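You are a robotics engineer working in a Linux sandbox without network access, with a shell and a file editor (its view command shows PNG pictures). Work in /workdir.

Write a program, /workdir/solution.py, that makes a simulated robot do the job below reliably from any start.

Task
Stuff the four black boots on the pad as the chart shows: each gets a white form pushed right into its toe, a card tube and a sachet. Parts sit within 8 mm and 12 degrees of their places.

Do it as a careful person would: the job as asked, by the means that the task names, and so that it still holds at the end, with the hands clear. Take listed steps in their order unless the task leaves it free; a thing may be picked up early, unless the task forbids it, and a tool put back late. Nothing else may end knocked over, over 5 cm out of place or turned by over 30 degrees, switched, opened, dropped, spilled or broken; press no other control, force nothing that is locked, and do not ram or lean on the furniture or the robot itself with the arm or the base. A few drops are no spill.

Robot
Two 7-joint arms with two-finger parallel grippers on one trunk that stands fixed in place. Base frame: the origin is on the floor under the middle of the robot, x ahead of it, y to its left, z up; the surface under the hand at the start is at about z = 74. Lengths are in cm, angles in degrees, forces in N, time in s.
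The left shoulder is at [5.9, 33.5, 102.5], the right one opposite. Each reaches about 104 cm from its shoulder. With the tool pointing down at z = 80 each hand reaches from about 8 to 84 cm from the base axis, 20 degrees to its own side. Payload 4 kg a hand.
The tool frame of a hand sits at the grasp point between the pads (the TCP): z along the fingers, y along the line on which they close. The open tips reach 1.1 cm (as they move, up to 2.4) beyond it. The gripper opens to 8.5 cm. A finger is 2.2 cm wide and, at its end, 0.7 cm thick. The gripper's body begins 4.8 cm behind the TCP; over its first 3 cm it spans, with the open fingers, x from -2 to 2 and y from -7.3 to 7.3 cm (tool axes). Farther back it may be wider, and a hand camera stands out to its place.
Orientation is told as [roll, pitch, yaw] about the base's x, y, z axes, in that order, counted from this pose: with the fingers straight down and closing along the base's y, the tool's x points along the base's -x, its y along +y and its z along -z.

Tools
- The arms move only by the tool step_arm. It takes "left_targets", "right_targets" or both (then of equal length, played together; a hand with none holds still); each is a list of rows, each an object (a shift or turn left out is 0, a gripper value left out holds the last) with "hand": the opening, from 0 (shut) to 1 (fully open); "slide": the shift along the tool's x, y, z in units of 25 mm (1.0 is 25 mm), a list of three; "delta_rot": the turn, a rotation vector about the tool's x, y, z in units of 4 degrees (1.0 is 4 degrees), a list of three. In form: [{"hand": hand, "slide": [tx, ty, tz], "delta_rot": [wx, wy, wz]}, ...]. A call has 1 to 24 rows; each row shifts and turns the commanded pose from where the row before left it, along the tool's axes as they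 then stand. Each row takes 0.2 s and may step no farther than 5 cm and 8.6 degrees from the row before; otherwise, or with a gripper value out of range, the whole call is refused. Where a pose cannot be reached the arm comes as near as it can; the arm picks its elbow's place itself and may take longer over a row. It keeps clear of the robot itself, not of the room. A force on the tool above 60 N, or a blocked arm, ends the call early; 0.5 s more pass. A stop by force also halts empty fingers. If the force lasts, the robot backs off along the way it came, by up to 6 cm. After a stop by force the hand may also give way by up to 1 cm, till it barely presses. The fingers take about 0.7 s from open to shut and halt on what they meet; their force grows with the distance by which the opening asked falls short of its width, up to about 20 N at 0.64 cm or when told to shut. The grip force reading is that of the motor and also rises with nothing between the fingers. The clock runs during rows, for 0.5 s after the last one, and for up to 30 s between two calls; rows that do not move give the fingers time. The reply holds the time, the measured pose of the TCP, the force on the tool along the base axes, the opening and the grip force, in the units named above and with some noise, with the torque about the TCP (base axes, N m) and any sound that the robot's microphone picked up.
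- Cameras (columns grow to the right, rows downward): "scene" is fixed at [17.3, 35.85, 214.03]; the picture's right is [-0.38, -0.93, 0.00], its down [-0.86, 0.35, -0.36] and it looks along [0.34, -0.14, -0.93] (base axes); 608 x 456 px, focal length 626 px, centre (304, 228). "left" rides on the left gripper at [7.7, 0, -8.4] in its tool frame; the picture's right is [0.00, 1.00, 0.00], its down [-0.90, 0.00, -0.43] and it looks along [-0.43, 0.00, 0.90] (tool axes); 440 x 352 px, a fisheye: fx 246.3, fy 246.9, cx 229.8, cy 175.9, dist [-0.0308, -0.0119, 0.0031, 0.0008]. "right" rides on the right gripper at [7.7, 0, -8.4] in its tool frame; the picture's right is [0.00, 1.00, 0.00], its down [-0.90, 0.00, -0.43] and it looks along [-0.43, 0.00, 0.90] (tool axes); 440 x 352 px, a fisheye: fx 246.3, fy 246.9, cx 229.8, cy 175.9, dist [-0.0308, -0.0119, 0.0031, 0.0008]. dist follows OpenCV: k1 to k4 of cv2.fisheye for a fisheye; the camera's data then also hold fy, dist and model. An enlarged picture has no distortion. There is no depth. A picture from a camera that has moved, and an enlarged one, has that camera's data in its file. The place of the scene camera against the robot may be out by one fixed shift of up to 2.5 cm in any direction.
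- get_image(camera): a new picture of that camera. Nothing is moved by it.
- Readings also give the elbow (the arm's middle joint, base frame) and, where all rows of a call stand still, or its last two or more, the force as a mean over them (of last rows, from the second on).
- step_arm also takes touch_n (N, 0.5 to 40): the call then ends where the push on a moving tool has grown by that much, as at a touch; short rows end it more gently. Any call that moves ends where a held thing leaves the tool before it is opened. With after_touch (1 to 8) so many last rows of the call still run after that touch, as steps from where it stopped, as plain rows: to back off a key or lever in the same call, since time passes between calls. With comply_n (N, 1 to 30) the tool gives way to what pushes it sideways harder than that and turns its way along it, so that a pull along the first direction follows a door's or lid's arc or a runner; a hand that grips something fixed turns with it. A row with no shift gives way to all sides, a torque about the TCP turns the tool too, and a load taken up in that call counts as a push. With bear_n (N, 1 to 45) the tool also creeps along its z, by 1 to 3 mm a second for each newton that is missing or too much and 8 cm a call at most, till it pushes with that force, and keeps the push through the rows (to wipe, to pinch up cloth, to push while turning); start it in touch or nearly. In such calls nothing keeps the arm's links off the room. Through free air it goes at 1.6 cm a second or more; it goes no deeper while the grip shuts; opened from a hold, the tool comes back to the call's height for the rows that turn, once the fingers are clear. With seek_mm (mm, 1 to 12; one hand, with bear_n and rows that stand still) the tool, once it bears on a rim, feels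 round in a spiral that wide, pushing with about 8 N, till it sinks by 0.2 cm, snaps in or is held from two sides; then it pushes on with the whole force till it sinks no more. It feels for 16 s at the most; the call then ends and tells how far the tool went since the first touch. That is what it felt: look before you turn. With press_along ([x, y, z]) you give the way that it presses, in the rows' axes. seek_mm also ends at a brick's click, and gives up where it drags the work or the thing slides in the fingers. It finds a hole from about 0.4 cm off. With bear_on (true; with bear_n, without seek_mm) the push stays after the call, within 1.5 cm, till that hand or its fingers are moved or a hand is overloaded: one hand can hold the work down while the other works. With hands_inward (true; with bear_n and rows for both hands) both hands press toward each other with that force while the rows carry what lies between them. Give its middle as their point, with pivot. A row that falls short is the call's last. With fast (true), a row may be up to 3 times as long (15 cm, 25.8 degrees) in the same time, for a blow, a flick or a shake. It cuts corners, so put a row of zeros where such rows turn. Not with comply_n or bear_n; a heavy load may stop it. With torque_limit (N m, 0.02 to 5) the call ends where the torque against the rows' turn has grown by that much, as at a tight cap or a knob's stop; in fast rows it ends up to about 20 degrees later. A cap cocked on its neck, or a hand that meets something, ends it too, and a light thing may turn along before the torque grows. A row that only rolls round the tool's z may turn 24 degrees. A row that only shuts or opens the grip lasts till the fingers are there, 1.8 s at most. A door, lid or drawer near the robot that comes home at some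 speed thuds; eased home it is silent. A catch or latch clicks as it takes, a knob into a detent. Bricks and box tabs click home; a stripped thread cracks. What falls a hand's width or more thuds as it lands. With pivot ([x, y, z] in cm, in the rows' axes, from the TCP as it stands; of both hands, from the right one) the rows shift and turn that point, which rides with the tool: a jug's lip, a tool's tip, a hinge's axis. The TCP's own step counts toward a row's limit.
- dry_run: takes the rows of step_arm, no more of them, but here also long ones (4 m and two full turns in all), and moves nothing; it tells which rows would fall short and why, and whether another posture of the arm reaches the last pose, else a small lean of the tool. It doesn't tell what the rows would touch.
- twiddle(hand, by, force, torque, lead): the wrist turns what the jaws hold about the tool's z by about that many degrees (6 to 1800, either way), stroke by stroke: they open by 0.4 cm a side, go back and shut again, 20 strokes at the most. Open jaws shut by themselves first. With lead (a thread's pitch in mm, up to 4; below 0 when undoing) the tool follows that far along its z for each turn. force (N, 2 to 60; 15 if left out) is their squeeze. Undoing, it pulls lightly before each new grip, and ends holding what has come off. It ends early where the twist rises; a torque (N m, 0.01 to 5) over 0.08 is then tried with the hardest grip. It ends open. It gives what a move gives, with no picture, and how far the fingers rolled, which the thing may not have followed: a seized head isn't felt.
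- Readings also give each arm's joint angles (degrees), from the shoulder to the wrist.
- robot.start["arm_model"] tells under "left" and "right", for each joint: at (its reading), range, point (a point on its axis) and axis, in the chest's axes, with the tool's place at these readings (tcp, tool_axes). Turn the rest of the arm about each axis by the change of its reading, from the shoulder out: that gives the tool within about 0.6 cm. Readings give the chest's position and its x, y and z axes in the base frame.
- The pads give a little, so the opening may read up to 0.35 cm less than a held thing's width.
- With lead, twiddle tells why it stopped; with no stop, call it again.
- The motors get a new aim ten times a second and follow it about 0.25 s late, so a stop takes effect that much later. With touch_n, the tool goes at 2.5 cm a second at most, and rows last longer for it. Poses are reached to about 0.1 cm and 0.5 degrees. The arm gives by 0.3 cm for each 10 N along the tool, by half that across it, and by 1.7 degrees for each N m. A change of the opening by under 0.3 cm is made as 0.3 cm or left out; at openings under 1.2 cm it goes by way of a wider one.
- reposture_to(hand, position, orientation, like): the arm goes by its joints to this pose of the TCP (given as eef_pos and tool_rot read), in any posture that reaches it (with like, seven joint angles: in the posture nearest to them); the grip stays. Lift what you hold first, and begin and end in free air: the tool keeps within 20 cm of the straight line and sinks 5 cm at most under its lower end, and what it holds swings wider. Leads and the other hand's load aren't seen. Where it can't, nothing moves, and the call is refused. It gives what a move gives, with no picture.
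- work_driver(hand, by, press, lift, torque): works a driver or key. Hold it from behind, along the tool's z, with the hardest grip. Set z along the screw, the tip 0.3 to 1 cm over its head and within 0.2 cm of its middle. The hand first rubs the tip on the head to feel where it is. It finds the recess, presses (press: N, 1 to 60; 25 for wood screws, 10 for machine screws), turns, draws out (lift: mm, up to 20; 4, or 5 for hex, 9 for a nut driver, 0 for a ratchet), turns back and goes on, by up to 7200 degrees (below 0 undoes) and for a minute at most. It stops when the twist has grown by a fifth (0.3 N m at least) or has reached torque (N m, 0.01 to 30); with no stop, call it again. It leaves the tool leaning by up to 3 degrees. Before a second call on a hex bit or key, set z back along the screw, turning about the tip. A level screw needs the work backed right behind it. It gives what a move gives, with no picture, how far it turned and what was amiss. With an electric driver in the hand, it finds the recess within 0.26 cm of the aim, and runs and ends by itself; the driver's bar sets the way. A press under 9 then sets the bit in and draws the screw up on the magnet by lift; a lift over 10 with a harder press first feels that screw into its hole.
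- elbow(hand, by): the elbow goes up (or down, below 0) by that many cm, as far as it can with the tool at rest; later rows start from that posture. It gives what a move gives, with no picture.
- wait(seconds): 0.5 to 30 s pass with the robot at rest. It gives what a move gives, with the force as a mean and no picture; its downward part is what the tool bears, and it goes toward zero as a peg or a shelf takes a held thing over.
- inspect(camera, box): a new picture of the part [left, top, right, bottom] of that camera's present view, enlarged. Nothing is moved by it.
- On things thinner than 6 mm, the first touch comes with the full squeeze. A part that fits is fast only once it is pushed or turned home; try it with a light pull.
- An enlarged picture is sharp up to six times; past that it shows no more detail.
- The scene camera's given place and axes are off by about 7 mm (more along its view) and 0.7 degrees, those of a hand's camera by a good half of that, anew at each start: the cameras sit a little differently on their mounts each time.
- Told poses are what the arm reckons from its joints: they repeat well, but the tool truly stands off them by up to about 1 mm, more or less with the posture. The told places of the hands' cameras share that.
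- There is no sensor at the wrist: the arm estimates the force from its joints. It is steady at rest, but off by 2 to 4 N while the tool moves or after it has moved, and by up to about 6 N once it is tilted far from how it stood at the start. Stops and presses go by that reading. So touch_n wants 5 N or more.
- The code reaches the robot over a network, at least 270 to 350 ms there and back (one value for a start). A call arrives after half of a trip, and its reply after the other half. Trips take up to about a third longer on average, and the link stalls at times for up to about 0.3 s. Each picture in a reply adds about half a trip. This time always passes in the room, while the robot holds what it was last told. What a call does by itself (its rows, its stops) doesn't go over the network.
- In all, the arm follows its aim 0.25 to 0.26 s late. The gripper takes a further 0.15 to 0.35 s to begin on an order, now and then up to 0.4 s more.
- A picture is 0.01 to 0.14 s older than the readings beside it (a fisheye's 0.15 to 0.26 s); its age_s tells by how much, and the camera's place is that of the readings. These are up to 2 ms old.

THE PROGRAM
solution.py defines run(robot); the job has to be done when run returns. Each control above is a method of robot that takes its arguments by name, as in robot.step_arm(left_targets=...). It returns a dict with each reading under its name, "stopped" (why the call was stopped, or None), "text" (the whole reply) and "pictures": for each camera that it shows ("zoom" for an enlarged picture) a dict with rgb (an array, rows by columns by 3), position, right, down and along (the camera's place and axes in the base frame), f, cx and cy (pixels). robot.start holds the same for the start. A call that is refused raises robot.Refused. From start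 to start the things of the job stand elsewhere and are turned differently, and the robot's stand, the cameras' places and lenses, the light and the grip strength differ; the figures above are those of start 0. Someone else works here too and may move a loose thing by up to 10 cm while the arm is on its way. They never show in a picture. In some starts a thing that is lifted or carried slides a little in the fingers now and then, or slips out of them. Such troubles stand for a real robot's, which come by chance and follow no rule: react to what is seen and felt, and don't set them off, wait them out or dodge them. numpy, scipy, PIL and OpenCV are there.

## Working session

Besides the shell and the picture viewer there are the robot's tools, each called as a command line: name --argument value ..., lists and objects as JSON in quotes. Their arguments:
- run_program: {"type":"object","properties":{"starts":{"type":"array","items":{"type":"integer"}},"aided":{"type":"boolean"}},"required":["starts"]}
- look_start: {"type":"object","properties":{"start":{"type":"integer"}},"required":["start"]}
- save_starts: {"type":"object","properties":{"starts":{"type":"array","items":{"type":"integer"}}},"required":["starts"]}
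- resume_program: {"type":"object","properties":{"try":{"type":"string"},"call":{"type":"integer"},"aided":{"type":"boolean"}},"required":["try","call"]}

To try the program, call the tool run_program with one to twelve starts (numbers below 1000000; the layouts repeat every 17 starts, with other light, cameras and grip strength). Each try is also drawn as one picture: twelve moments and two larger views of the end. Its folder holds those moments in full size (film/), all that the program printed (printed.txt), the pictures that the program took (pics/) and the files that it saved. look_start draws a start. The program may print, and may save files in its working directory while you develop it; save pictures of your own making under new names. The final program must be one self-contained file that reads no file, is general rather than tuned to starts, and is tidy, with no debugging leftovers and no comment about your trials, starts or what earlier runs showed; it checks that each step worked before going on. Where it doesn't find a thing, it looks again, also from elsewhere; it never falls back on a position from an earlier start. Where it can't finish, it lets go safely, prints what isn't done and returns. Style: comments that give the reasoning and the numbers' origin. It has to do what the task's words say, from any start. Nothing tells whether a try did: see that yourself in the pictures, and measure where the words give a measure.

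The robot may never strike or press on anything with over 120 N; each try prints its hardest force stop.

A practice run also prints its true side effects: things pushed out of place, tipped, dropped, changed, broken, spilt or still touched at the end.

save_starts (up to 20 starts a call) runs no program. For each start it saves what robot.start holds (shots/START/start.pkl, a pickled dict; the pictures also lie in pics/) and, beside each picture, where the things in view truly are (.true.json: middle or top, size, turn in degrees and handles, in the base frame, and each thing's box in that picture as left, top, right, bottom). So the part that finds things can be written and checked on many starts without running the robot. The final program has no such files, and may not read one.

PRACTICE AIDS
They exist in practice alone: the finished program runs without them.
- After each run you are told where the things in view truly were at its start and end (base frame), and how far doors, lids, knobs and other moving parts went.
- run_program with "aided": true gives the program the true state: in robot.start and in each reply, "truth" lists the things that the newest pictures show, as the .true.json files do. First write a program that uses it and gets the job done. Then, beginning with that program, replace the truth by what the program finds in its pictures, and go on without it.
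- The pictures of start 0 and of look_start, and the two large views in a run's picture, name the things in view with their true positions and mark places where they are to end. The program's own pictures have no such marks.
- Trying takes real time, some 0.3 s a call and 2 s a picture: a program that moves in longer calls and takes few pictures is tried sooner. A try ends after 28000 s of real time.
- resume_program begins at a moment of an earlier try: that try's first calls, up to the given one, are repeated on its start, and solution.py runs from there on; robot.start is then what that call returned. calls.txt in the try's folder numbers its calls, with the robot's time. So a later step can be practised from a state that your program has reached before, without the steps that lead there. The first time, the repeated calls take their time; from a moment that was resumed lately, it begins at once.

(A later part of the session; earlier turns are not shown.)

```bash
cd /workdir && sed -n 1,300p src/h_job.py
```

```text
# ---------------------------------------------------------------- the job

# The way of a form down the shaft, for Boot.form_at: steep past the mouth, then flattening under the instep.
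WAY_IN = [(-10, 104, 58), (-10, 98, 64), (-9.5, 96, 64), (-8.6, 94, 64), (-7.7, 92, 64), (-7.3, 90, 64),
          (-7.0, 88.6, 63), (-6.5, 86.9, 56), (-5.9, 85, 44), (-5, 83, 32), (-4.3, 82, 26)]
HOME = -4.55  # the tongue's edge is at -3.75 when the form's tip is hard against the toe; 8 mm less will do


def lower(stations, M):
    """The stations that a form at this pose still has to pass."""
    return [(x, z, pitch) for x, z, pitch in stations if z < put(M, FORM_FOOT)[2]] or stations[-1:]


class Job:
    """The forms lie left of the pad, the tubes and the sachets' rack right of it, and the chart stands behind it."""

    def __init__(self, robot):
        self.arms = self.left, self.right = Arm(robot, "left"), Arm(robot, "right")
        self.working = self.left
        self.views = {}  # each arm's first look round
        self.boots, self.loose, self.pad = [], [], None
        self.wall = 90  # the x of the wall behind the table, until the pad tells more
        self.sought = None  # the loose thing that is being fetched
        self.tried = []  # the arms and grips that the present step has tried
        self.mishaps = Trouble, robot.Refused

    # ------------------------------------------------------------ getting about

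    def columns(self, but=None):
        """Everything that is known to stand on the table."""
        things = self.boots + [boot.tube for boot in self.boots if boot.tube] + self.loose
        # The chart leans back from 22 cm behind the pad's middle, 26 cm high.
        chart = [] if self.pad is None else [(*put(self.pad, (24 + d, y, 0))[:2], 3, 80 + 1.73 * d)
                                             for y in range(-20, 21, 5) for d in (0, 4, 8, 12)]
        return np.vstack([thing.columns() for thing in things if thing is not but] + [np.reshape(chart, (-1, 4))])

    def merit(self, arm, poses, gap, room, margin):
        """Above 0 if the arm reaches the poses with the hand this far from the room's columns; at best 6."""
        slack = arm.slack(poses).min()
        if slack < -3:
            return slack - 50
        return min(slack, 6) + 10 * min(0, clearance(poses, hand_points(gap), room, self.wall) - margin)

    def dislike(self, arm, grip):
        """An arm and a grip that have been tried in this step did not get it done, so others come first."""
        return grip.dislike + sum(0.5 + 1.5 * (used is grip) for by, used in self.tried if by is arm)

    def use(self, arm):
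        """One arm works at a time; the other waits out at its own side."""
        if arm is not self.working:
            self.working.park()
        self.working = arm
        return arm

    def look_from(self, stations):
        """A view from the first of the stations (arm, the tool's pose) that can be reached, or None."""
        room = self.columns()
        clear = ((arm, M) for arm, M in stations if self.merit(arm, [M], OPEN, room, 2.5) > 0)
        for arm, M in itertools.islice(clear, 3):
            if way := self.use(arm).finds_way(M, OPEN):
                require(arm.follow(way, OPEN), "the arm was stopped")
                return arm.look()

    def nearest_arms(self, target):
        return sorted(self.arms, key=lambda arm: (norm(target - arm.shoulder) > 75, arm is not self.working))

    def look_at(self, target, distance, arms=None):
        """A view from about that far above the target, or from as near to there as an arm gets."""
        def above(arm, more, tilt, turn):
            x, y, _ = target - arm.shoulder
            M = pointing(np.degrees(np.arctan2(y, x)) + turn, tilt)
            return arm, shift(*target + (distance + more) * Z - (M @ CAMERA)[:3, 3]) @ M

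        arms = arms or self.nearest_arms(target)
        # With the tool tilted by 25.5 degrees the camera looks straight down.
        ways = itertools.product(arms, (0, 4, 8), (25.5, 35, 45, 15), (0, 30, -30, 60, -60, 90, -90))
        view = self.look_from(above(*way) for way in ways) or self.look_from(
            (arm, arm.within_reach(above(arm, more, 40, 0)[1], 2)) for more in (8, 14) for arm in arms)
        require(view, f"no arm gets a view of {np.round(target)}")
        return view

    def look_aslant(self, target, distance, azimuth):
        """A view of the target toward about that azimuth, 25 to 35 degrees from straight down, or None."""
        def toward(arm, more, tilt, turn):
            M = pointing(azimuth + turn + 180 * (tilt < 25), tilt)
            return arm, shift(*target - put(M @ CAMERA, (distance + more) * Z)) @ M

        ways = itertools.product(self.nearest_arms(target), (0, 5), (60, -10, 52, 0), (0, 25, -25))
        return self.look_from(toward(*way) for way in ways)

    # ------------------------------------------------------------ finding things

    def survey(self, arm):
        """Six views of the arm's half of the table, turned all ways so that they also calibrate its camera."""
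        self.use(arm)
        views = []
        for x, y, z, azimuth, tilt in ((48, 10, 112, -60, 15), (44, 16, 114, 0, 35), (48, 26, 112, 60, 20),
                                       (58, 14, 108, -120, 5), (46, -4, 110, 20, 40), (52, 0, 110, 100, 10)):
            y = 22 + y if arm is self.left else -8 - y
            arm.travel(arm.within_reach(shift(x, y, z) @ pointing(azimuth * arm.outward, tilt)), OPEN)
            views.append(arm.look())
        arm.calibration = calibrate(views)
        for view in views:
            view.adjust(*arm.calibration)
        return views

    def take_stock(self):
        for arm in (self.right, self.left):
            self.views[arm] = self.views.get(arm) or self.survey(arm)
        left, right = self.views[self.left], self.views[self.right]
        elsewhere = list(itertools.product((45, 60), (20, 0, 40), [91]))
        while len(boots := spot(Boot, left + right, (57, 20), (28, 45))[:4]) < 4:
            require(elsewhere, "the four boots were not found")
            left.append(self.look_at(np.array(elsewhere.pop(0)), 25))
        self.boots = sorted(boots, key=lambda boot: -boot.pose[1, 3])
        x, y, _ = self.boots[0].pose[:3, 3] - self.boots[3].pose[:3, 3]
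        self.pad = flat(*np.mean([boot.pose[:3, 3] for boot in self.boots], 0), np.degrees(np.arctan2(-x, y)))
        self.wall = self.pad[0, 3] + 44  # it stands 45 to 48 cm behind the pad's middle
        for boot in self.boots[::-1]:
            self.inspect(boot)
            boot.mark = boot.pose
        self.loose = spot(Tube, right, (65, -15), (40, 40))[:4] + spot(Rack, right, (48, -15), (25, 28))[:1]
        left += [self.look_at(put(self.pad, (x, 38, 76)), 40, [self.left]) for x in (-12, 11)]
        self.loose += list(filter(self.is_loose, spot(Form, left, put(self.pad, (2, 38, 0)), (32, 22))))[:4]
        for kind in (Form, Tube):  # one that is overlooked could be knocked over
            self.known(kind, 4)
        return True

    def at_hand(self, kind):
        return [thing for thing in self.loose if type(thing) is kind]

    def known(self, kind, count=1):
        """The loose things of a kind. For too few the table is searched, first where that kind is laid out."""
        side = 1 if kind is Form else -1
        for x, y in ((-12, 40), (14, 40), (36, 40), (-16, 10), (-16, -16), (-12, -40), (14, -40)):
            if len(self.at_hand(kind)) < count:
                self.rummage(put(self.pad, (x, side * y, 0)), kind)
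        if not self.at_hand(kind):
            raise Lost(f"no {kind.__name__.lower()} was found")
        return self.at_hand(kind)

    def rummage(self, place, kind):
        """Look afresh, from above and three sides, for things of a kind within 16 cm of a place, however they lie."""
        target = np.r_[place[:2], 77]
        self.use(min(self.arms, key=lambda arm: norm(target - arm.shoulder)))
        views = [self.look_at(target, 32)] + [self.look_aslant(target, 30, azimuth) for azimuth in (-100, 0, 100)]
        views = [view for view in views if view]
        for boot, i in itertools.product(self.boots, range(len(views))):
            if norm(boot.centre - views[i].eye) < norm(target - views[i].eye) - 5:
                views[i] = views[i].behind(put(boot.pose, MOUTH[:, 0]))
        found = list(filter(self.is_loose, spot(kind, views, place, (16, 16), kind.fallen)))
        self.loose = found + [old for old in self.loose if type(old) is not kind
                              or all(norm(old.centre - new.centre) > kind.apart for new in found)]
        return found

    def is_loose(self, find):
        """Whether a find can be a thing to take, and is not better known already."""
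        def near(things, distance):
            return any(norm((find.centre - thing.centre)[:2]) < distance for thing in things)

        # The table begins 25 cm ahead at the nearest, and the next workplace on it 57 cm from the pad's middle.
        x, y, _ = put(inv(self.pad), find.centre)
        at_chart = x > 23 and -21 < y < 31  # seen aslant from the forms' side, its white stand passes for one
        here = find.centre[0] > 25 and abs(y) < 57 and not at_chart
        borne = put(find.pose, find.hull)[:, 2].min() < TABLE + 1.5 or near(self.at_hand(Rack), 10)
        racked = [sachet for sachet in self.at_hand(Sachet) if sachet.racked]
        return here and borne and not near(self.boots, 5) and not near(racked, 2)

    def inspect(self, boot, arms=None):
        """Look into a boot from straight above, and note where it stands."""
        for distance in (19, 25, 22):
            view = self.look_at(put(boot.pose, (-7.3, 0, 91)), distance, arms)
            if not boot.refit([view]):
                others = [other for other in self.boots if other is not boot]
                found = [new for new in spot(Boot, [view], boot.pose[:3, 3], (12, 12))
                         if all(norm(new.centre - other.centre) > 6 for other in others)]
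                boot.pose = found[0].pose if found else boot.pose
            elif norm((view.eye - boot.centre)[:2]) < 2:
                boot.sharpen(view)
                return view
        raise Trouble("the boot was not seen from above")

    # ------------------------------------------------------------ taking and carrying

    def plan(self, things, grips, goals, rises, margin):
        """The best arm, thing and grip to bring a thing to one of the goals (dislike, pose), and the tool's pose there.

        The hand has to get straight up by the rises at either end, and to pass the thing's neighbours by the margin.
        The thing's pose is changed to the equal one that suits the grip.
        """
        def best(arm, grip, gap, choices, rise, room, margin):
            tools = [(dislike, M, M @ grip.pose) for dislike, M in choices]
            return max([(self.merit(arm, [T, up(rise, T)], gap, room, margin) - dislike, M)
                        for dislike, M, T in tools if T[2, 2] < -0.3], key=first, default=(-99, None))

        plans = []
        for arm, grip in itertools.product(self.arms, grips):
            placing, goal = best(arm, grip, grip.release, goals, rises[1], self.columns(things[0]), 1)
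            for thing in things if placing > -20 else ():
                alike = [(0, M) for M in thing.alike()]
                taking, M = best(arm, grip, grip.opening, alike, rises[0], self.columns(thing), margin)
                # Those nearest to the robot and the boots go first: they are in the way of the others.
                liking = thing.centre[1] / 20 - thing.centre[0] / 60 + 2 * (arm is self.working)
                worth = min(taking, 4) + min(placing, 5) + liking - self.dislike(arm, grip)
                plans.append((worth, min(taking, placing), arm, thing, M, grip, goal))
        _, least, arm, thing, M, grip, goal = max(plans, key=first, default=(0, -99) + (None,) * 5)
        if least < -8:
            raise Lost(f"no arm gets at the {things[0].name}")
        thing.pose, thing.grip = M, grip
        return self.use(arm), thing, goal @ grip.pose

    def approach(self, arm, thing, station, landmark):
        """Go to the station (a function of the grasp's pose) and look at a landmark again, since it may be moved."""
        self.sought = thing
        self.tried.append((arm, thing.grip))
        goal = thing.pose @ thing.grip.pose
        require(arm.travel(station(goal), thing.grip.opening, [goal, up(8, goal)]), "the arm was stopped")
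        if landmark:
            self.find_again(landmark, arm.look())
            require(arm.move(station(thing.pose @ thing.grip.pose), step=1), "the arm was stopped")

    def find_again(self, thing, view):
        """Follow a loose thing, with what stands in it, to where the view shows it. If it is gone, it is forgotten."""
        group = [(other, inv(thing.pose) @ other.pose) for other in self.loose
                 if other is thing or type(thing) is Rack and type(other) is Sachet and other.racked]
        # Where it is expected a weaker match will do. The second fit follows one that lay at the first one's limit.
        if not all(thing.refit([view], 1.2, 0.75) for _ in range(2)):
            self.sought = thing
            self.loose = [other for other in self.loose if other not in dict(group)]
            raise Trouble(f"the {thing.name} is not where it was")
        for other, within in group:
            other.pose = thing.pose @ within

    def take(self, arm, thing, lift):
        grip = thing.grip
        self.loose = [other for other in self.loose if other is not thing]
        require(arm.move(thing.pose @ grip.pose, step=0.6, touch_n=8), "the hand met something")
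        arm.grip(grip.squeeze)
        require(grip.widths[0] < arm.gap < grip.widths[1], f"the {thing.name} is not between the fingers")
        arm.load, thing.in_hand, thing.taken_at = thing, inv(grip.pose), arm.aim
        self.carry(arm, arm.move(up(lift, arm.aim), step=1.5))

    @staticmethod
    def carry(arm, arrived):
        """Check a move made with a load."""
        thing = arm.load
        if arm.gap < thing.grip.widths[0] or "left the tool" in (arm.stopped or ""):
            arm.load = None
            thing.pose = blend(thing.pose, arm.pose @ thing.in_hand, 0.7)  # the arm stops a little after the fall
            raise Trouble(f"the {thing.name} slipped out")
        require(arrived, "the arm was stopped")

    def check_hold(self, arm, boot, spread, noise):
        """Things slide in the plane of the pads: see how the load lies now, and that the boot is still there."""
        thing, view = arm.load, arm.look()
        expected = arm.pose @ thing.in_hand
        pads = arm.pose @ shift(z=1.2)
        near, far = (fit(thing.shape, [view], expected, np.multiply(spread, k), pads) for k in (1, 3.5))
        M, thing.score = far if far[1] > near[1] + 0.1 else near  # so wide a search could also end on a false edge
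        require(thing.score > 0.85 * thing.sure, f"the {thing.name} lies askew in the fingers")
        if norm(put(M, thing.hull) - put(expected, thing.hull)).max() > noise:
            thing.in_hand = inv(arm.pose) @ M
        # The load hides much of the mouth, so only a shift of the boot can be told; held steeply, a tube hides it all.
        view = view.behind(put(M, thing.hull))
        shown = min(1, view.shows(view.project(put(boot.pose, MOUTH[:, 0]))).sum() / 16)
        B, score = fit(boot.shape, [view], boot.pose, (0.5, 0.5, 0, 0, 0, 0), boot.pose)
        there = score > 0.45 * shown and norm(B[:3, 3] - boot.pose[:3, 3]) < 0.8
        require(there or shown < 0.5, "the boot is not where it was")

    def recover(self):
        """After a trouble: put back what is still held, draw away, and see how things lie now."""
        arm, thing = self.working, self.sought
        if arm.load:
            back = arm.load.taken_at
            if norm(back[:2, 3] - arm.aim[:2, 3]) < 3 or arm.travel(up(6, back)):
                arm.move(back, step=0.5, touch_n=6)
            arm.let_go()
        elif arm.gap < 7:
            arm.grip(arm.gap + 1.2)
        arm.move(arm.aim @ shift(z=-3), up(3, arm.aim @ shift(z=-3)), step=1.5)
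        if thing:
            self.rummage(thing.centre, type(thing))

    def on_mark(self, boot):
        """Whether the boot is on its mark; if not, it is put back."""
        off = inv(boot.mark) @ boot.pose
        if norm(off[:2, 3]) < 0.55 and abs(heading(off)) < 4.5:  # what is in it needs the rest of the 8 mm
            return True

        def merit(choice):
            arm, grip = choice
            poses = [up(z, M @ grip.pose) for M in (boot.pose, boot.mark) for z in (0, 6)]
            return self.merit(arm, poses, grip.opening, self.columns(boot), 1)

        arm, boot.grip = max(itertools.product(self.arms, BOOT_GRIPS), key=merit)
        goal = boot.mark @ boot.grip.pose
        require(self.use(arm).travel(up(5, boot.pose @ boot.grip.pose), boot.grip.opening, [goal]),
                "the arm was stopped")
```

```bash
cd /workdir && sed -n 300,600p src/h_job.py; cat stub.py
```

```text
                "the arm was stopped")
        self.take(arm, boot, 0.3)
        self.carry(arm, arm.move(up(0.3, goal), goal, step=0.2, angle=1))
        arm.let_go()
        arm.move(up(5, goal), step=1)
        boot.pose = boot.mark
        return False

    # ------------------------------------------------------------ steps 1 and 2: the form

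    def form_step(self, boot):
        view = self.inspect(boot, [self.left])
        if boot.is_choked(view):  # this comes first: such a boot cannot be taken by its mouth
            self.unstick_form(boot, view)
        elif not self.on_mark(boot):
            return False
        elif (x := boot.tongue(view)) is None:
            self.bring_form(boot)
        elif x < HOME:
            self.push_form(boot, x)
        else:
            return True

    def bring_form(self, boot):
        arm, way = self.left, [boot.form_at(*station) for station in WAY_IN]

        def merit(form, grip):
            M = form.pose @ grip.pose
            poses = [M @ shift(z=-back) for back in (0, 3, 6, 10)] + [up(4, M), up(11, M)]
            inside = arm.slack([F @ grip.pose for F in way[1:]]).min()
            taking = self.merit(arm, poses, grip.opening, self.columns(form), 1.5)
            return min(taking, inside, 4) - self.dislike(arm, grip) - form.centre[0] / 50  # the nearest goes first

        forms = self.known(Form)
        choices = [(merit(form, grip), form, grip) for form in forms if form.upright for grip in TONGUE_GRIPS]
        best, form, grip = max(choices, key=first, default=(-99, forms[0], None))
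        if best < -12:
            return self.right_form(form)
        form.grip = grip
        self.approach(self.use(arm), form, lambda M: M @ shift(z=-10), form)
        self.take(arm, form, 6)
        self.carry(arm, arm.travel(arm.within_reach(way[0] @ grip.pose), then=[F @ grip.pose for F in way[1:]]))
        self.check_hold(arm, boot, (0.15, 0, 0, 0, 5, 0), 0)
        self.carry(arm, arm.move(way[1] @ inv(form.in_hand), step=1.5))
        self.lead_form(arm, boot, WAY_IN[2:])

    def lead_form(self, arm, boot, stations):
        """Lead the held form down through the stations and let go. From the last of WAY_IN it slides on by itself."""
        form = arm.load
        for _ in range(2):  # the force estimate is rough, so a mere brush with the lining can end the first go
            way = [boot.form_at(*station) @ inv(form.in_hand) for station in lower(stations, arm.aim @ form.in_hand)]
            arrived = arm.move(*way, step=0.5, angle=3, touch_n=8)
            self.carry(arm, True)
            if arrived:
                break
        arm.let_go()
        arm.move(arm.aim @ shift(z=-3), up(3, arm.aim @ shift(z=-6)), step=0.8)

    def unstick_form(self, boot, view):
        """A form that slips or is let go early sticks in the shaft. It is taken again and led on."""
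        arm = self.left
        form = boot.stuck_form([view, self.look_at(put(boot.pose, (-14, 0, 91)), 21, [arm])])
        rest = lower(WAY_IN, form.pose)

        def choice(grip, stations, room):
            M = form.pose @ grip.pose
            poses = [M @ shift(z=-5), M] + [boot.form_at(*station) @ grip.pose for station in stations]
            return self.merit(arm, poses, grip.opening, room, 0.3) - self.dislike(arm, grip), grip, stations

        # A tongue that leans far out over the toe may be out of reach. The form is then first tipped back by a wall.
        best, form.grip, stations = max((choice(grip, rest, self.columns(boot)) for grip in TONGUE_GRIPS), key=first)
        if best < -2 and (steep := [(x, z, pitch) for x, z, pitch in rest if pitch > 50]):
            best, form.grip, stations = max((choice(grip, steep, self.columns()) for grip in WALL_GRIPS), key=first)
        require(best > -12, "the arm does not get at the form in the boot")
        self.tried.append((arm, form.grip))
        goal = form.pose @ form.grip.pose
        require(arm.travel(goal @ shift(z=-5), 3.2, [goal]), "the arm was stopped")
        self.take(arm, form, 0)
        self.lead_form(arm, boot, stations)

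    def right_form(self, form):
        """Take a form that has fallen over, or lies awkwardly, by its rear edge and set it on its feet, nose first."""
        room, takes = self.columns(form), []
        for arm, grip in itertools.product(self.arms, WALL_GRIPS):
            poses = [form.pose @ grip.pose @ shift(z=-back) for back in (0, 3, 7)]
            taking = self.merit(arm, poses + [up(12, poses[0])], grip.opening, room, 0.8)
            takes.append((taking - self.dislike(arm, grip), arm, grip))
        # Places where the forms are laid out, those with the most room beside them first.
        places = [self.pad @ shift(x, y, TABLE) for x in range(-10, 15, 4) for y in range(32, 49, 4)]
        places.sort(key=lambda M: -clearance([up(5, M)], Form.hull, room + (0, 0, 0, 99), self.wall))
        # With its tip on the table it falls back on its feet from up to 67 degrees.
        goals = [(pitch / 8, M @ shift(7.9, 0, 0.8) @ spin(yaw * Z) @ spin(pitch * Y) @ shift(-7.9, 0, -0.5))
                 for M in places[:4] for yaw in (0, -20, 20) for pitch in (10, 20, 30, 40, 50)]
        plans = []
        for taking, arm, grip in sorted(takes, key=first)[-16:]:
            for dislike, M in goals:
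                poses = [M @ grip.pose, up(8, M @ grip.pose), M @ grip.pose @ shift(z=-5)]
                placing = self.merit(arm, poses, 3.2, room, 1.5)
                plans.append((min(taking, 3) + min(placing, 3) - dislike, min(taking, placing), arm, grip, M))
        _, least, arm, form.grip, M = max(plans, key=first)
        if least < -8:
            raise Lost("no arm gets at the form")
        self.approach(self.use(arm), form, lambda M: M @ shift(z=-7), form)
        self.take(arm, form, 8)
        goal = M @ form.grip.pose
        self.carry(arm, arm.travel(up(5, goal), then=[goal]))
        arm.move(goal, step=0.5, touch_n=7)
        arm.let_go(3.2)
        arm.move(arm.aim @ shift(z=-5), step=1)
        form.pose = M
        self.rummage(form.centre, Form)

    def push_form(self, boot, x):
        """The fingers go down behind the tongue, at x, and push it forward, leaning so as to clear the mouth.

        Their way is given as the x and z of their tips in the boot's frame, and their lean toward the toe.
        """
        arm = self.working
        if x > -10.1:
            gap, start = 0, max(x - 1.5, -10.9)
            lean = max(-21, 5.3 * (start + 6.3))
            way = [(start + 0.3, 95, 0.6 * lean), (start, 91, lean), (start, tongue_height(x) - 0.9, lean)]
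            way += [(a, np.interp(a, (-10.5, -6.5, -4.9), (86.8, 85.5, 85.3)), min(9, 5.3 * (a + 6.2)))
                    for a in np.linspace(start + 0.8, -4.85, 5)]
            way += [(-5.3, 85.8, 5), (-6, 95, 3)]
        else:  # It has rocked back and sticks in the heel, 1 cm from the wall. One finger fits in and draws it free.
            gap = 2.4
            way = [(-10.6, 95, -15), (-11.3, 91, -21), (-11.45, 86.1, -21),
                   (-10.5, 86.5, -21), (-9.5, 87.2, -18), (-9.8, 95, -10)]
        tip = shift(0, 0, tip_reach(gap))
        way = max(([boot.pose @ shift(a, 0, z) @ spin(-lean * Y) @ shift(gap / 2) @ spin(roll * Z) @ DOWN @ inv(tip)
                    for a, z, lean in way] for roll in (90, -90)), key=lambda poses: arm.slack(poses).min())
        require(arm.travel(way[0], gap, way[1:]), "the arm was stopped")
        arm.move(*way[1:3], step=0.6, touch_n=7)
        if arm.pose[2, 3] < way[2][2, 3] + 1.2:  # else the fingers have come down on something
            arm.move(*way[3:-2], step=0.4, angle=3)
            arm.move(way[-2], step=1)
        arm.move(way[-1], step=1)

    # ------------------------------------------------------------ step 3: the tube

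    def tube_step(self, boot):
        boot.tube = boot.see_tube(self.inspect(boot))
        if not self.on_mark(boot):
            return False
        if boot.tube is None:
            self.bring_tube(boot)
        elif norm((boot.tube.pose - boot.pose @ HEEL)[:2, 3]) > 0.45:
            self.shift_tube(boot)
        else:
            return True

    @staticmethod
    def heel_goals(boot):
        return [(0, boot.pose @ HEEL @ spin(yaw * Z)) for yaw in YAWS]

    def bring_tube(self, boot):
        arm, tube, place = self.plan(self.known(Tube), TUBE_GRIPS, self.heel_goals(boot), (12, 18), 0.8)
        self.approach(arm, tube, lambda M: up(5, M), tube)
        self.take(arm, tube, 4)
        aside = shift(*-6 * unit(place[:3, 0] * (1, 1, 0)))  # lets the camera see the boot's mouth past the tube
        self.carry(arm, arm.travel(arm.within_reach(aside @ up(19, place)), then=[up(18, place), place]))
        self.check_hold(arm, boot, (0.4, 0.15, 0.4, 0, 4, 0), 0.6)
        self.stand_tube(arm, boot, [18 * Z, 15 * Z])

    def shift_tube(self, boot, by_way_of=(0.2 * Z,)):
        """Lift the tube just off the insole and stand it on its place anew."""
        tube = boot.tube
        arm, _, place = self.plan([tube], TUBE_GRIPS, self.heel_goals(boot), (5, 5), 0.8)
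        require(arm.travel(up(4, tube.pose @ tube.grip.pose), 7.5, [tube.pose @ tube.grip.pose]), "the arm was stopped")
        self.take(arm, tube, 0.2)
        self.stand_tube(arm, boot, by_way_of)

    def stand_tube(self, arm, boot, by_way_of):
        """Put the held tube on the heel, after the given offsets from there."""
        held, goal = arm.aim @ arm.load.in_hand, boot.pose @ HEEL
        square = spin(np.degrees(np.cross(held[:3, 2], goal[:3, 2])))
        place = shift(*goal[:3, 3]) @ square @ shift(*-held[:3, 3]) @ arm.aim
        self.carry(arm, arm.move(*[shift(*offset) @ place for offset in by_way_of], step=1.5))
        arm.move(up(0.05, place), step=0.5, touch_n=7)
        self.carry(arm, arm.pose[2, 3] < place[2, 3] + 1.2)  # it may have slid down in the fingers by this much
        arm.let_go()
        arm.move(up(4, arm.aim), step=1.2)

    # ------------------------------------------------------------ step 4: the sachet

    def sachet_step(self, boot):
        if not self.tube_step(boot):
            return False
        zoom = self.working.zoom(put(boot.tube.pose, 4.5 * Z))
        if not boot.has_sachet(zoom):
            self.bring_sachet(boot)
        elif (aside := boot.sachet_lean(zoom)) is not None and boot.nudges < 4:
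            self.right_sachet(boot, unit(aside))
        else:
            high = boot.tube.pose[2, 3] > HEEL[2, 3] + 0.6
            boot.flaw = "its tube stands high" if high else None if aside is None else "its sachet leans"
            return True

    def right_sachet(self, boot, aside):
        """Stand up a sachet that leans on the wall, by moving the tube until its hollow takes one of the edges.

        The tube goes to and fro along the sachet's width, within its play in the boot. It rises as it goes, which
        keeps the sachet's corner from sticking and draws its top up.
        """
        boot.nudges += 1
        ahead = np.cross(aside, Z) * np.sign(np.cross(aside, Z) @ boot.pose[:3, 0])
        corners = [0.15 * Z, 0.95 * ahead + 2.8 * Z, 1.15 * ahead + 0.15 * Z, 0.4 * ahead + 0.15 * Z,
                   -0.15 * ahead + 2.8 * Z, -0.35 * ahead + 0.15 * Z, 0.15 * Z]
        self.shift_tube(boot, np.vstack([np.linspace(a, b, 10) for a, b in zip(corners, corners[1:])]))

    def bring_sachet(self, boot):
        if not self.at_hand(Sachet):
            rack = self.known(Rack)[0]
            view = self.look_at(rack.centre, 26, [self.right])
            self.find_again(rack, view)
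            self.loose += rack.sachets(view)
        # Those that have been dropped come last, when the others are out of their way, and each gets two tries in turn.
        sachets = sorted(self.known(Sachet), key=lambda sachet: -sachet.score)
        sachets = [sachet for sachet in sachets if sachet.racked] or [sachets[len(self.tried) // 2 % len(sachets)]]
        lies = abs(sachets[0].pose[2, 1]) > 0.5
        # Let go with its width along the boot and its edge at the front wall, which slopes under it, it slides
        # down in the wall's hollow and stays upright. Held by its edges it goes less deep, and may have to lean.
        top = put(boot.tube.pose, TUBE_LONG * Z)
        ways = [(1.5, lean) for lean in (0, -8, -16)] if lies else [(2.5, 0)]
        goals = [(abs((yaw + 90) % 180 - 90) / 10 - lean / 4,
                  flat(*top, heading(boot.pose) + yaw) @ spin(lean * X) @ shift(z=-depth))
                 for yaw in YAWS for depth, lean in ways]
        arm, sachet, drop = self.plan(sachets, EDGE_GRIPS if lies else FACE_GRIPS, goals, (7, 7), 0.1)
        # On the way to its faces the camera sees only a sachet's edge, so the rack is the landmark.
        landmark = self.known(Rack)[0] if sachet.racked else sachet if lies else None
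        self.approach(arm, sachet, lambda M: up(6, M), landmark)
        self.take(arm, sachet, 6)
        self.carry(arm, arm.travel(up(5, drop), then=[drop]))
        tube = boot.see_tube(arm.look().behind(put(arm.pose @ sachet.in_hand, sachet.hull)))
        require(tube or drop[2, 2] > -cos(20), "the tube is not where it was")  # fingers that come aslant hide it
        drop = shift(*(put((tube or boot.tube).pose, TUBE_LONG * Z) - top) * (1, 1, 0)) @ drop
        self.carry(arm, arm.move(up(4.5, drop), step=1))
        self.carry(arm, arm.move(drop, shift(*0.14 * boot.pose[:3, 0]) @ drop, step=0.4, touch_n=6))
        arm.let_go()
        boot.served = True
        arm.move(up(5, arm.aim), step=1.5)

    # ------------------------------------------------------------ the whole

    def persist(self, step, *boot):
        """A step looks, and acts on what it sees. It is repeated until the look shows that it is done."""
        troubles, self.tried = 0, []
        for _ in range(16):
            self.sought = None
            try:
                if step(*boot):
                    return True
            except self.mishaps as trouble:
                print(f"Trouble: {trouble}.")
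                troubles += 1
                with contextlib.suppress(*self.mishaps):
                    self.recover()
                if troubles == 5 or isinstance(trouble, Lost):
                    break
        return False

    def run(self):
        undone = []
        if not self.persist(self.take_stock):
            undone.append("all of it: the boots were not found")
        boots = [] if undone else list(self.boots)
        # The sachets come twice: the second round is a last look at each boot, its tube and its sachet.
        for name, step, order in (("form", self.form_step, 1), ("tube", self.tube_step, 1),
                                  ("sachet", self.sachet_step, -1), ("last check", self.sachet_step, 1)):
            # A boot that fails gets another go after the others: what was in the way may be gone by then.
            for boot in [boot for boot in boots[::order] if not self.persist(step, boot)]:
                if not self.persist(step, boot):
                    undone.append(f"boot {self.boots.index(boot) + 1} from the left, from the {name} on")
                    boots.remove(boot)
        undone += [f"boot {self.boots.index(boot) + 1} from the left, {boot.flaw}" for boot in boots if boot.flaw]
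        with contextlib.suppress(*self.mishaps):
            self.working.park()
        print("Not done: " + "; ".join(undone) + "." if undone else "Done: each boot has its form, tube and sachet.")


def run(robot):
    Job(robot).run()
import sys; sys.path.insert(0,'/workdir')
from rec import drive
def run(robot): drive(robot)
```

```bash
cd /workdir && cat rec.py | head -150; cat ps.py; ls runs/064_start247/pics | head -80; cat runs/064_start247/calls.txt | sed -n 150,300p | awk '{printf "%s:%s:%s  ", $1,$2,$4}'
```

```text
"""dev only: wraps the robot, keeps every picture with its truth and readings, logs to log.txt"""
import pickle, numpy as np, traceback, time, sys
class Rec:
    def __init__(s,robot):
        s._r=robot; s.start=robot.start; s.Refused=robot.Refused; s.log=[]; s.n=0; s.tag=''; s.last=robot.start; s.truth=robot.start.get('truth'); s.f=open('log.txt','w')
    def say(s,*a): print(f'[{s.n}]',*a,file=s.f,flush=True)
    def __getattr__(s,name):
        f=getattr(s._r,name)
        def call(**kw):
            s.n+=1
            try: r=f(**kw)
            except s.Refused as e: s.say(f'{name} REFUSED {e}'); raise
            fr=sys._getframe(1); names=[]
            while fr:
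                if fr.f_code.co_filename.endswith('final.py') and fr.f_code.co_name not in ('look','run','look_at','<listcomp>','move','travel','finds_way','follow','persist','look_from','look_aslant'): names.append(fr.f_code.co_name)
                fr=fr.f_back
            tag='.'.join(names[::-1][-2:]) or s.tag
            if name=='reposture_to': s.say('reposture', s.last[kw['hand']+'_joint angles'],r[kw['hand']+'_joint angles'])
            if 'left_eef_pos' in r: s.last=r
            if r.get('stopped'): s.say(f'{tag} stopped: {r["stopped"][:90]}')
            if name=='dry_run' and 'short' in r['text']: s.say(f'{tag} dry: {r["text"][:160]}')
            if 'text' in r and name!='dry_run':
                extra=[l for l in r['text'].split('\n') if 'times; it has' not in l and not l.startswith(('t:','head pan','left_','right_','chest','left joints','right joints','taken','every row','stopped'))]
                if extra: s.say(f'{tag} said: {extra}')
            e=dict(n=s.n,name=name,tag=tag,kw={k:v for k,v in kw.items() if 'targets' not in k},read={k:v for k,v in s.last.items() if k not in('pictures','text','truth','arm_model')},truth=r.get('truth') if r.get('pictures') else None,pics=r.get('pictures'))
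            if e['truth']: s.truth=e['truth']
            s.log.append(e); return r
        return call
    def dump(s,**kw): pickle.dump(dict(start=s.start,log=s.log,**kw),open('rec.pkl','wb'))
def drive(robot,fn=None):
    import final as F
    np.set_printoptions(suppress=True,precision=2,linewidth=200)
    r=Rec(robot); t=time.process_time()
    def both(*a): print(f'[{r.n}]',*a); r.say('PRINT',*a)
    F.print=both
    def near(thing):
        name={'boot':'black boot','rack':'none'}.get(thing.name,thing.name); c=F.put(thing.pose,{'boot':(0,0,84),'form':(0,0,4.9)}.get(thing.name,thing.middle))
        T=[x for x in r.truth or [] if name in x['name']]
        if not T: return ''
        x=min(T,key=lambda x:F.norm(c-x['centre'])); return f"err {(c-x['centre'])[:2]} yaw {x['yaw']} tilt {x['tilt']}"
    def wrap(cls,name,after):
        f=getattr(cls,name)
        def g(self,*a,**k):
            out=f(self,*a,**k); after(self,out,*a); return out
        setattr(cls,name,g)
    wrap(F.Thing,'refit',lambda s,o,*a: sys._getframe(2).f_code.co_name not in('spot','inspect') and r.say('refit',s.name,f'{s.score:.2f}',s.centre,round(F.heading(s.pose),1),near(s)))
    wrap(F.Boot,'sharpen',lambda s,o,*a: r.say('boot',f'{s.score:.2f}',s.centre,round(F.heading(s.pose),1),near(s)))
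    wrap(F.Boot,'tongue',lambda s,o,*a: r.say('tongue',o and round(o,2)))
    wrap(F.Boot,'see_tube',lambda b,o,v: r.say('tube_in',o and (F.inv(b.pose@F.HEEL)@o.pose)[:3,3],o and near(o)))
    wrap(F.Boot,'sachet_lean',lambda b,o,v: r.say('sachet_lean',o)); wrap(F.Boot,'has_sachet',lambda b,o,v: r.say('has_sachet',o))
    wrap(F.Job,'shift_tube',lambda s,o,b,*a: r.say('SHIFTED',len(a)))
    wrap(F.Job,'on_mark',lambda s,o,b: o or r.say('PUTBACK'))
    wrap(F.Job,'check_hold',lambda s,o,arm,*a: r.say('hold',f'{arm.load.score:.2f}',F.put(arm.load.in_hand,arm.load.middle),'gap',arm.gap,near(type(arm.load)(arm.pose@arm.load.in_hand))))
    wrap(F.Job,'take',lambda s,o,arm,th,*a: r.say('took',th.name,arm.side,'gap',arm.gap,'tilt',round(np.degrees(np.arccos(min(1,-arm.pose[2,2]))))))
    wrap(F.Job,'rummage',lambda s,o,*a: r.say('rummage',a[0],*[f'{x.name}{x.centre.round(1)}{x.score:.2f}{x.pose[2,:3]}' for x in o]))
    wrap(F.Job,'take_stock',lambda s,o: r.say('stock',*[f'{x.name}{x.centre[:2].round()}{x.score:.2f}' for x in s.boots+s.loose]))
    job=F.Job(r)
    try: fn(job,r) if fn else job.run()
    except Exception: print(traceback.format_exc()[-900:])
    finally:
        try: judge(r,F)
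        except Exception: r.say(traceback.format_exc()[-600:])
        r.dump(cal={a.side:a.calibration for a in job.arms}); print('cpu',round(time.process_time()-t),'calls',r.n,'t',r.last['t'])

def judge(r,F):
    T=r.get_image(camera='scene').get('truth')
    if not T: return
    B0=[t for t in r.start['truth'] if 'black boot' in t['name']]
    for b,b0 in zip([t for t in T if 'black boot' in t['name']],B0):
        B=F.flat(*b['centre'][:2],0,b['yaw']); out=f"JUDGE boot {F.norm(np.subtract(b['centre'],b0['centre'])):.1f} {b['yaw']-b0['yaw']:.0f}"
        for name,at in (('form',(3.9,0,81.4)),('tube',(-8,0,85.85)),('sachet',(-8,0,80.4))):
            c=[(F.put(F.inv(B),t['centre'])-at,t) for t in T if name in t['name']]; d,t=min(c,key=lambda x:F.norm(x[0]))
            out+=f" | {name} "+(f"{d.round(1)} t{t['tilt']}" if F.norm(d)<6 else '-')
        r.say(out)

def resumed(robot,run,fn):
    """dev: continue from a moment of an earlier run, with its calibration; the boots come from the truth"""
    import ds,final as F
    R=ds.load(run)
    class P:
        def __getattr__(s,n): return getattr(robot,n)
    p=P(); p.start={**R['start'],**{k:v for k,v in robot.start.items() if k!='truth'}}
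    if 'left_eef_pos' not in robot.start: p.start.update(robot.wait(seconds=0.5)); p.start['truth']=R['start']['truth']
    def go(job,r):
        for a in job.arms: a.calibration=R['cal'][a.side]
        job.boots=[F.Boot(F.flat(*t['centre'][:2],0,t['yaw'])) for t in R['start']['truth'] if 'black boot' in t['name']]
        x,y,_=job.boots[0].pose[:3,3]-job.boots[3].pose[:3,3]
        job.pad=F.flat(*np.mean([b.pose[:3,3] for b in job.boots],0),np.degrees(np.arctan2(-x,y)))
        for b in job.boots: b.mark=b.pose
        job.working=min(job.arms,key=lambda a:abs(a.pose[1,3]))
        fn(job,r)
    drive(p,go)

def saved_view(d,n,gap=8.5,cal=()):
    import final as F, json, cv2, glob
    f=glob.glob(f'{d}/pics/{n:03d}_*.png')[0]; p=json.load(open(f[:-4]+'.json')); p['rgb']=cv2.imread(f)[...,::-1].copy()
    return F.View(p,gap,*cal)
def make_pkl(name):
    """dev: a rec.pkl (start and calibration only) for a run of the self-contained program; needs save_starts"""
    import final as F, glob, json
    d='/workdir/runs/'+name; st=name.split('start')[1]
    start=pickle.load(open(f'/workdir/shots/{st}/start.pkl','rb'))
    T=json.load(open(glob.glob(f'/workdir/shots/{st}/pics/*scene.true.json')[0])); start['truth']=T if isinstance(T,list) else T['things']
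    cal={}
    for side in ('left','right'):
        ns=sorted(int(f.split('/')[-1][:3]) for f in glob.glob(f'{d}/pics/*_{side}.png'))[1:7]
        cal[side]=F.calibrate([saved_view(d,n) for n in ns])
    pickle.dump(dict(start=start,log=[],cal=cal),open(d+'/rec.pkl','wb'))
"""dev: contact sheet of an unaided run's pictures: ps.py 045_start109 138,147 cols scale gamma"""
import glob,sys,cv2,ds
ims=[];lab=[]
for n in sys.argv[2].split(','):
    for f in sorted(glob.glob(f'/workdir/runs/{sys.argv[1]}/pics/{int(n):03d}_*.png')):
        ims.append(cv2.imread(f)[...,::-1]); lab.append(f.split('/')[-1][:-4])
a=sys.argv[3:]+[None]*3
ds.sheet(ims,lab,cols=int(a[0] or 3),sc=float(a[1] or 1),g=float(a[2] or 0.6))
000_left.json
000_left.png
000_right.json
000_right.png
000_scene.json
000_scene.png
012_right.json
012_right.png
015_right.json
015_right.png
019_right.json
019_right.png
024_right.json
024_right.png
028_right.json
028_right.png
031_right.json
031_right.png
041_left.json
041_left.png
044_left.json
044_left.png
048_left.json
048_left.png
053_left.json
053_left.png
057_left.json
057_left.png
060_left.json
060_left.png
065_left.json
065_left.png
069_left.json
069_left.png
073_left.json
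073_left.png
076_left.json
076_left.png
080_left.json
080_left.png
083_left.json
083_left.png
087_left.json
087_left.png
091_left.json
091_left.png
096_left.json
096_left.png
101_left.json
101_left.png
105_left.json
105_left.png
108_left.json
108_left.png
113_left.json
113_left.png
119_left.json
119_left.png
123_left.json
123_left.png
127_left.json
127_left.png
131_left.json
131_left.png
135_left.json
135_left.png
140_left.json
140_left.png
144_left.json
144_left.png
148_left.json
148_left.png
151_left.json
151_left.png
166_left.json
166_left.png
170_left.json
170_left.png
174_left.json
174_left.png
150:429.1:step_arm  151:430.6:step_arm  152:432.2:step_arm  153:432.6:dry_run  154:436.8:step_arm  155:437.2:get_image  156:439.8:step_arm  157:445.4:step_arm  158:449.3:step_arm  159:450.5:step_arm  160:453.8:step_arm  161:454.1:dry_run  162:458.0:step_arm  163:458.4:get_image  164:459.2:dry_run  165:464.8:step_arm  166:469.2:step_arm  167:472.9:step_arm  168:473.9:step_arm  169:476.8:step_arm  170:477.1:dry_run  171:481.4:step_arm  172:481.7:get_image  173:482.6:dry_run  174:484.6:step_arm  175:485.0:get_image  176:487.9:dry_run  177:493.3:step_arm  178:495.2:step_arm  179:495.5:get_image  180:497.1:step_arm  181:500.8:step_arm  182:503.2:step_arm  183:505.2:step_arm  184:505.6:dry_run  185:505.9:dry_run  186:508.2:step_arm  187:517.4:reposture_to  188:517.7:dry_run  189:521.6:step_arm  190:524.1:step_arm  191:526.9:step_arm  192:528.6:step_arm  193:530.4:step_arm  194:530.8:dry_run  195:535.6:step_arm  196:536.0:get_image  197:536.5:dry_run  198:539.4:step_arm  199:540.8:step_arm  200:541.1:get_image  201:541.7:dry_run  202:546.3:step_arm  203:547.8:step_arm  204:548.1:get_image  205:548.7:dry_run  206:553.4:step_arm  207:554.8:step_arm  208:555.1:get_image  209:585.6:dry_run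  210:589.5:step_arm  211:589.8:get_image  212:592.8:step_arm  213:593.2:dry_run  214:595.6:step_arm  215:595.9:get_image  216:598.9:step_arm  217:599.3:dry_run  218:601.9:step_arm  219:602.2:get_image  220:605.4:step_arm  221:605.9:dry_run  222:608.5:step_arm  223:608.9:get_image  224:611.4:step_arm  225:611.7:dry_run  226:614.0:step_arm  227:614.3:get_image  228:617.0:step_arm  229:617.3:dry_run  230:619.8:step_arm  231:620.1:get_image  232:623.1:step_arm  233:623.5:dry_run  234:626.8:step_arm  235:627.1:get_image  236:629.9:dry_run  237:635.3:step_arm  238:637.2:step_arm  239:637.6:get_image  240:639.1:step_arm  241:641.9:step_arm  242:643.5:step_arm  243:645.1:step_arm  244:645.5:dry_run  245:651.4:step_arm  246:652.4:step_arm  247:652.8:get_image  248:655.8:step_arm  249:661.4:step_arm  250:663.5:step_arm  251:664.9:step_arm  252:666.7:step_arm  253:667.1:dry_run  254:670.1:step_arm  255:670.5:get_image  256:671.5:dry_run  257:673.1:step_arm  258:673.5:get_image  259:674.4:inspect  260:675.0:dry_run  261:678.2:step_arm  262:679.3:step_arm  263:681.9:reposture_to  264:682.2:dry_run  265:686.5:step_arm  266:688.0:step_arm  267:688.4:get_image  268:689.6:dry_run  269:694.3:step_arm  270:695.3:step_arm  271:696.5:reposture_to  272:696.9:dry_run  273:703.5:step_arm  274:706.1:step_arm  275:706.5:get_image  276:708.1:step_arm  277:711.3:step_arm  278:712.8:step_arm  279:714.6:step_arm  280:715.0:dry_run  281:720.6:step_arm  282:721.0:get_image  283:722.4:step_arm  284:725.8:step_arm  285:727.3:step_arm  286:728.9:step_arm  287:729.2:dry_run  288:732.5:step_arm  289:732.8:get_image  290:733.7:inspect  291:734.4:dry_run  292:736.0:step_arm  293:736.4:get_image  294:737.3:inspect  295:737.9:dry_run  296:741.1:step_arm  297:742.2:step_arm  298:744.2:reposture_to  
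```

```bash
cd /workdir && python ps.py 064_start247 80,83,87,91,96,101,105,108,113,119,123,127,131,135,140,144 4 0.8 1.6
```

```text
(no output)
```

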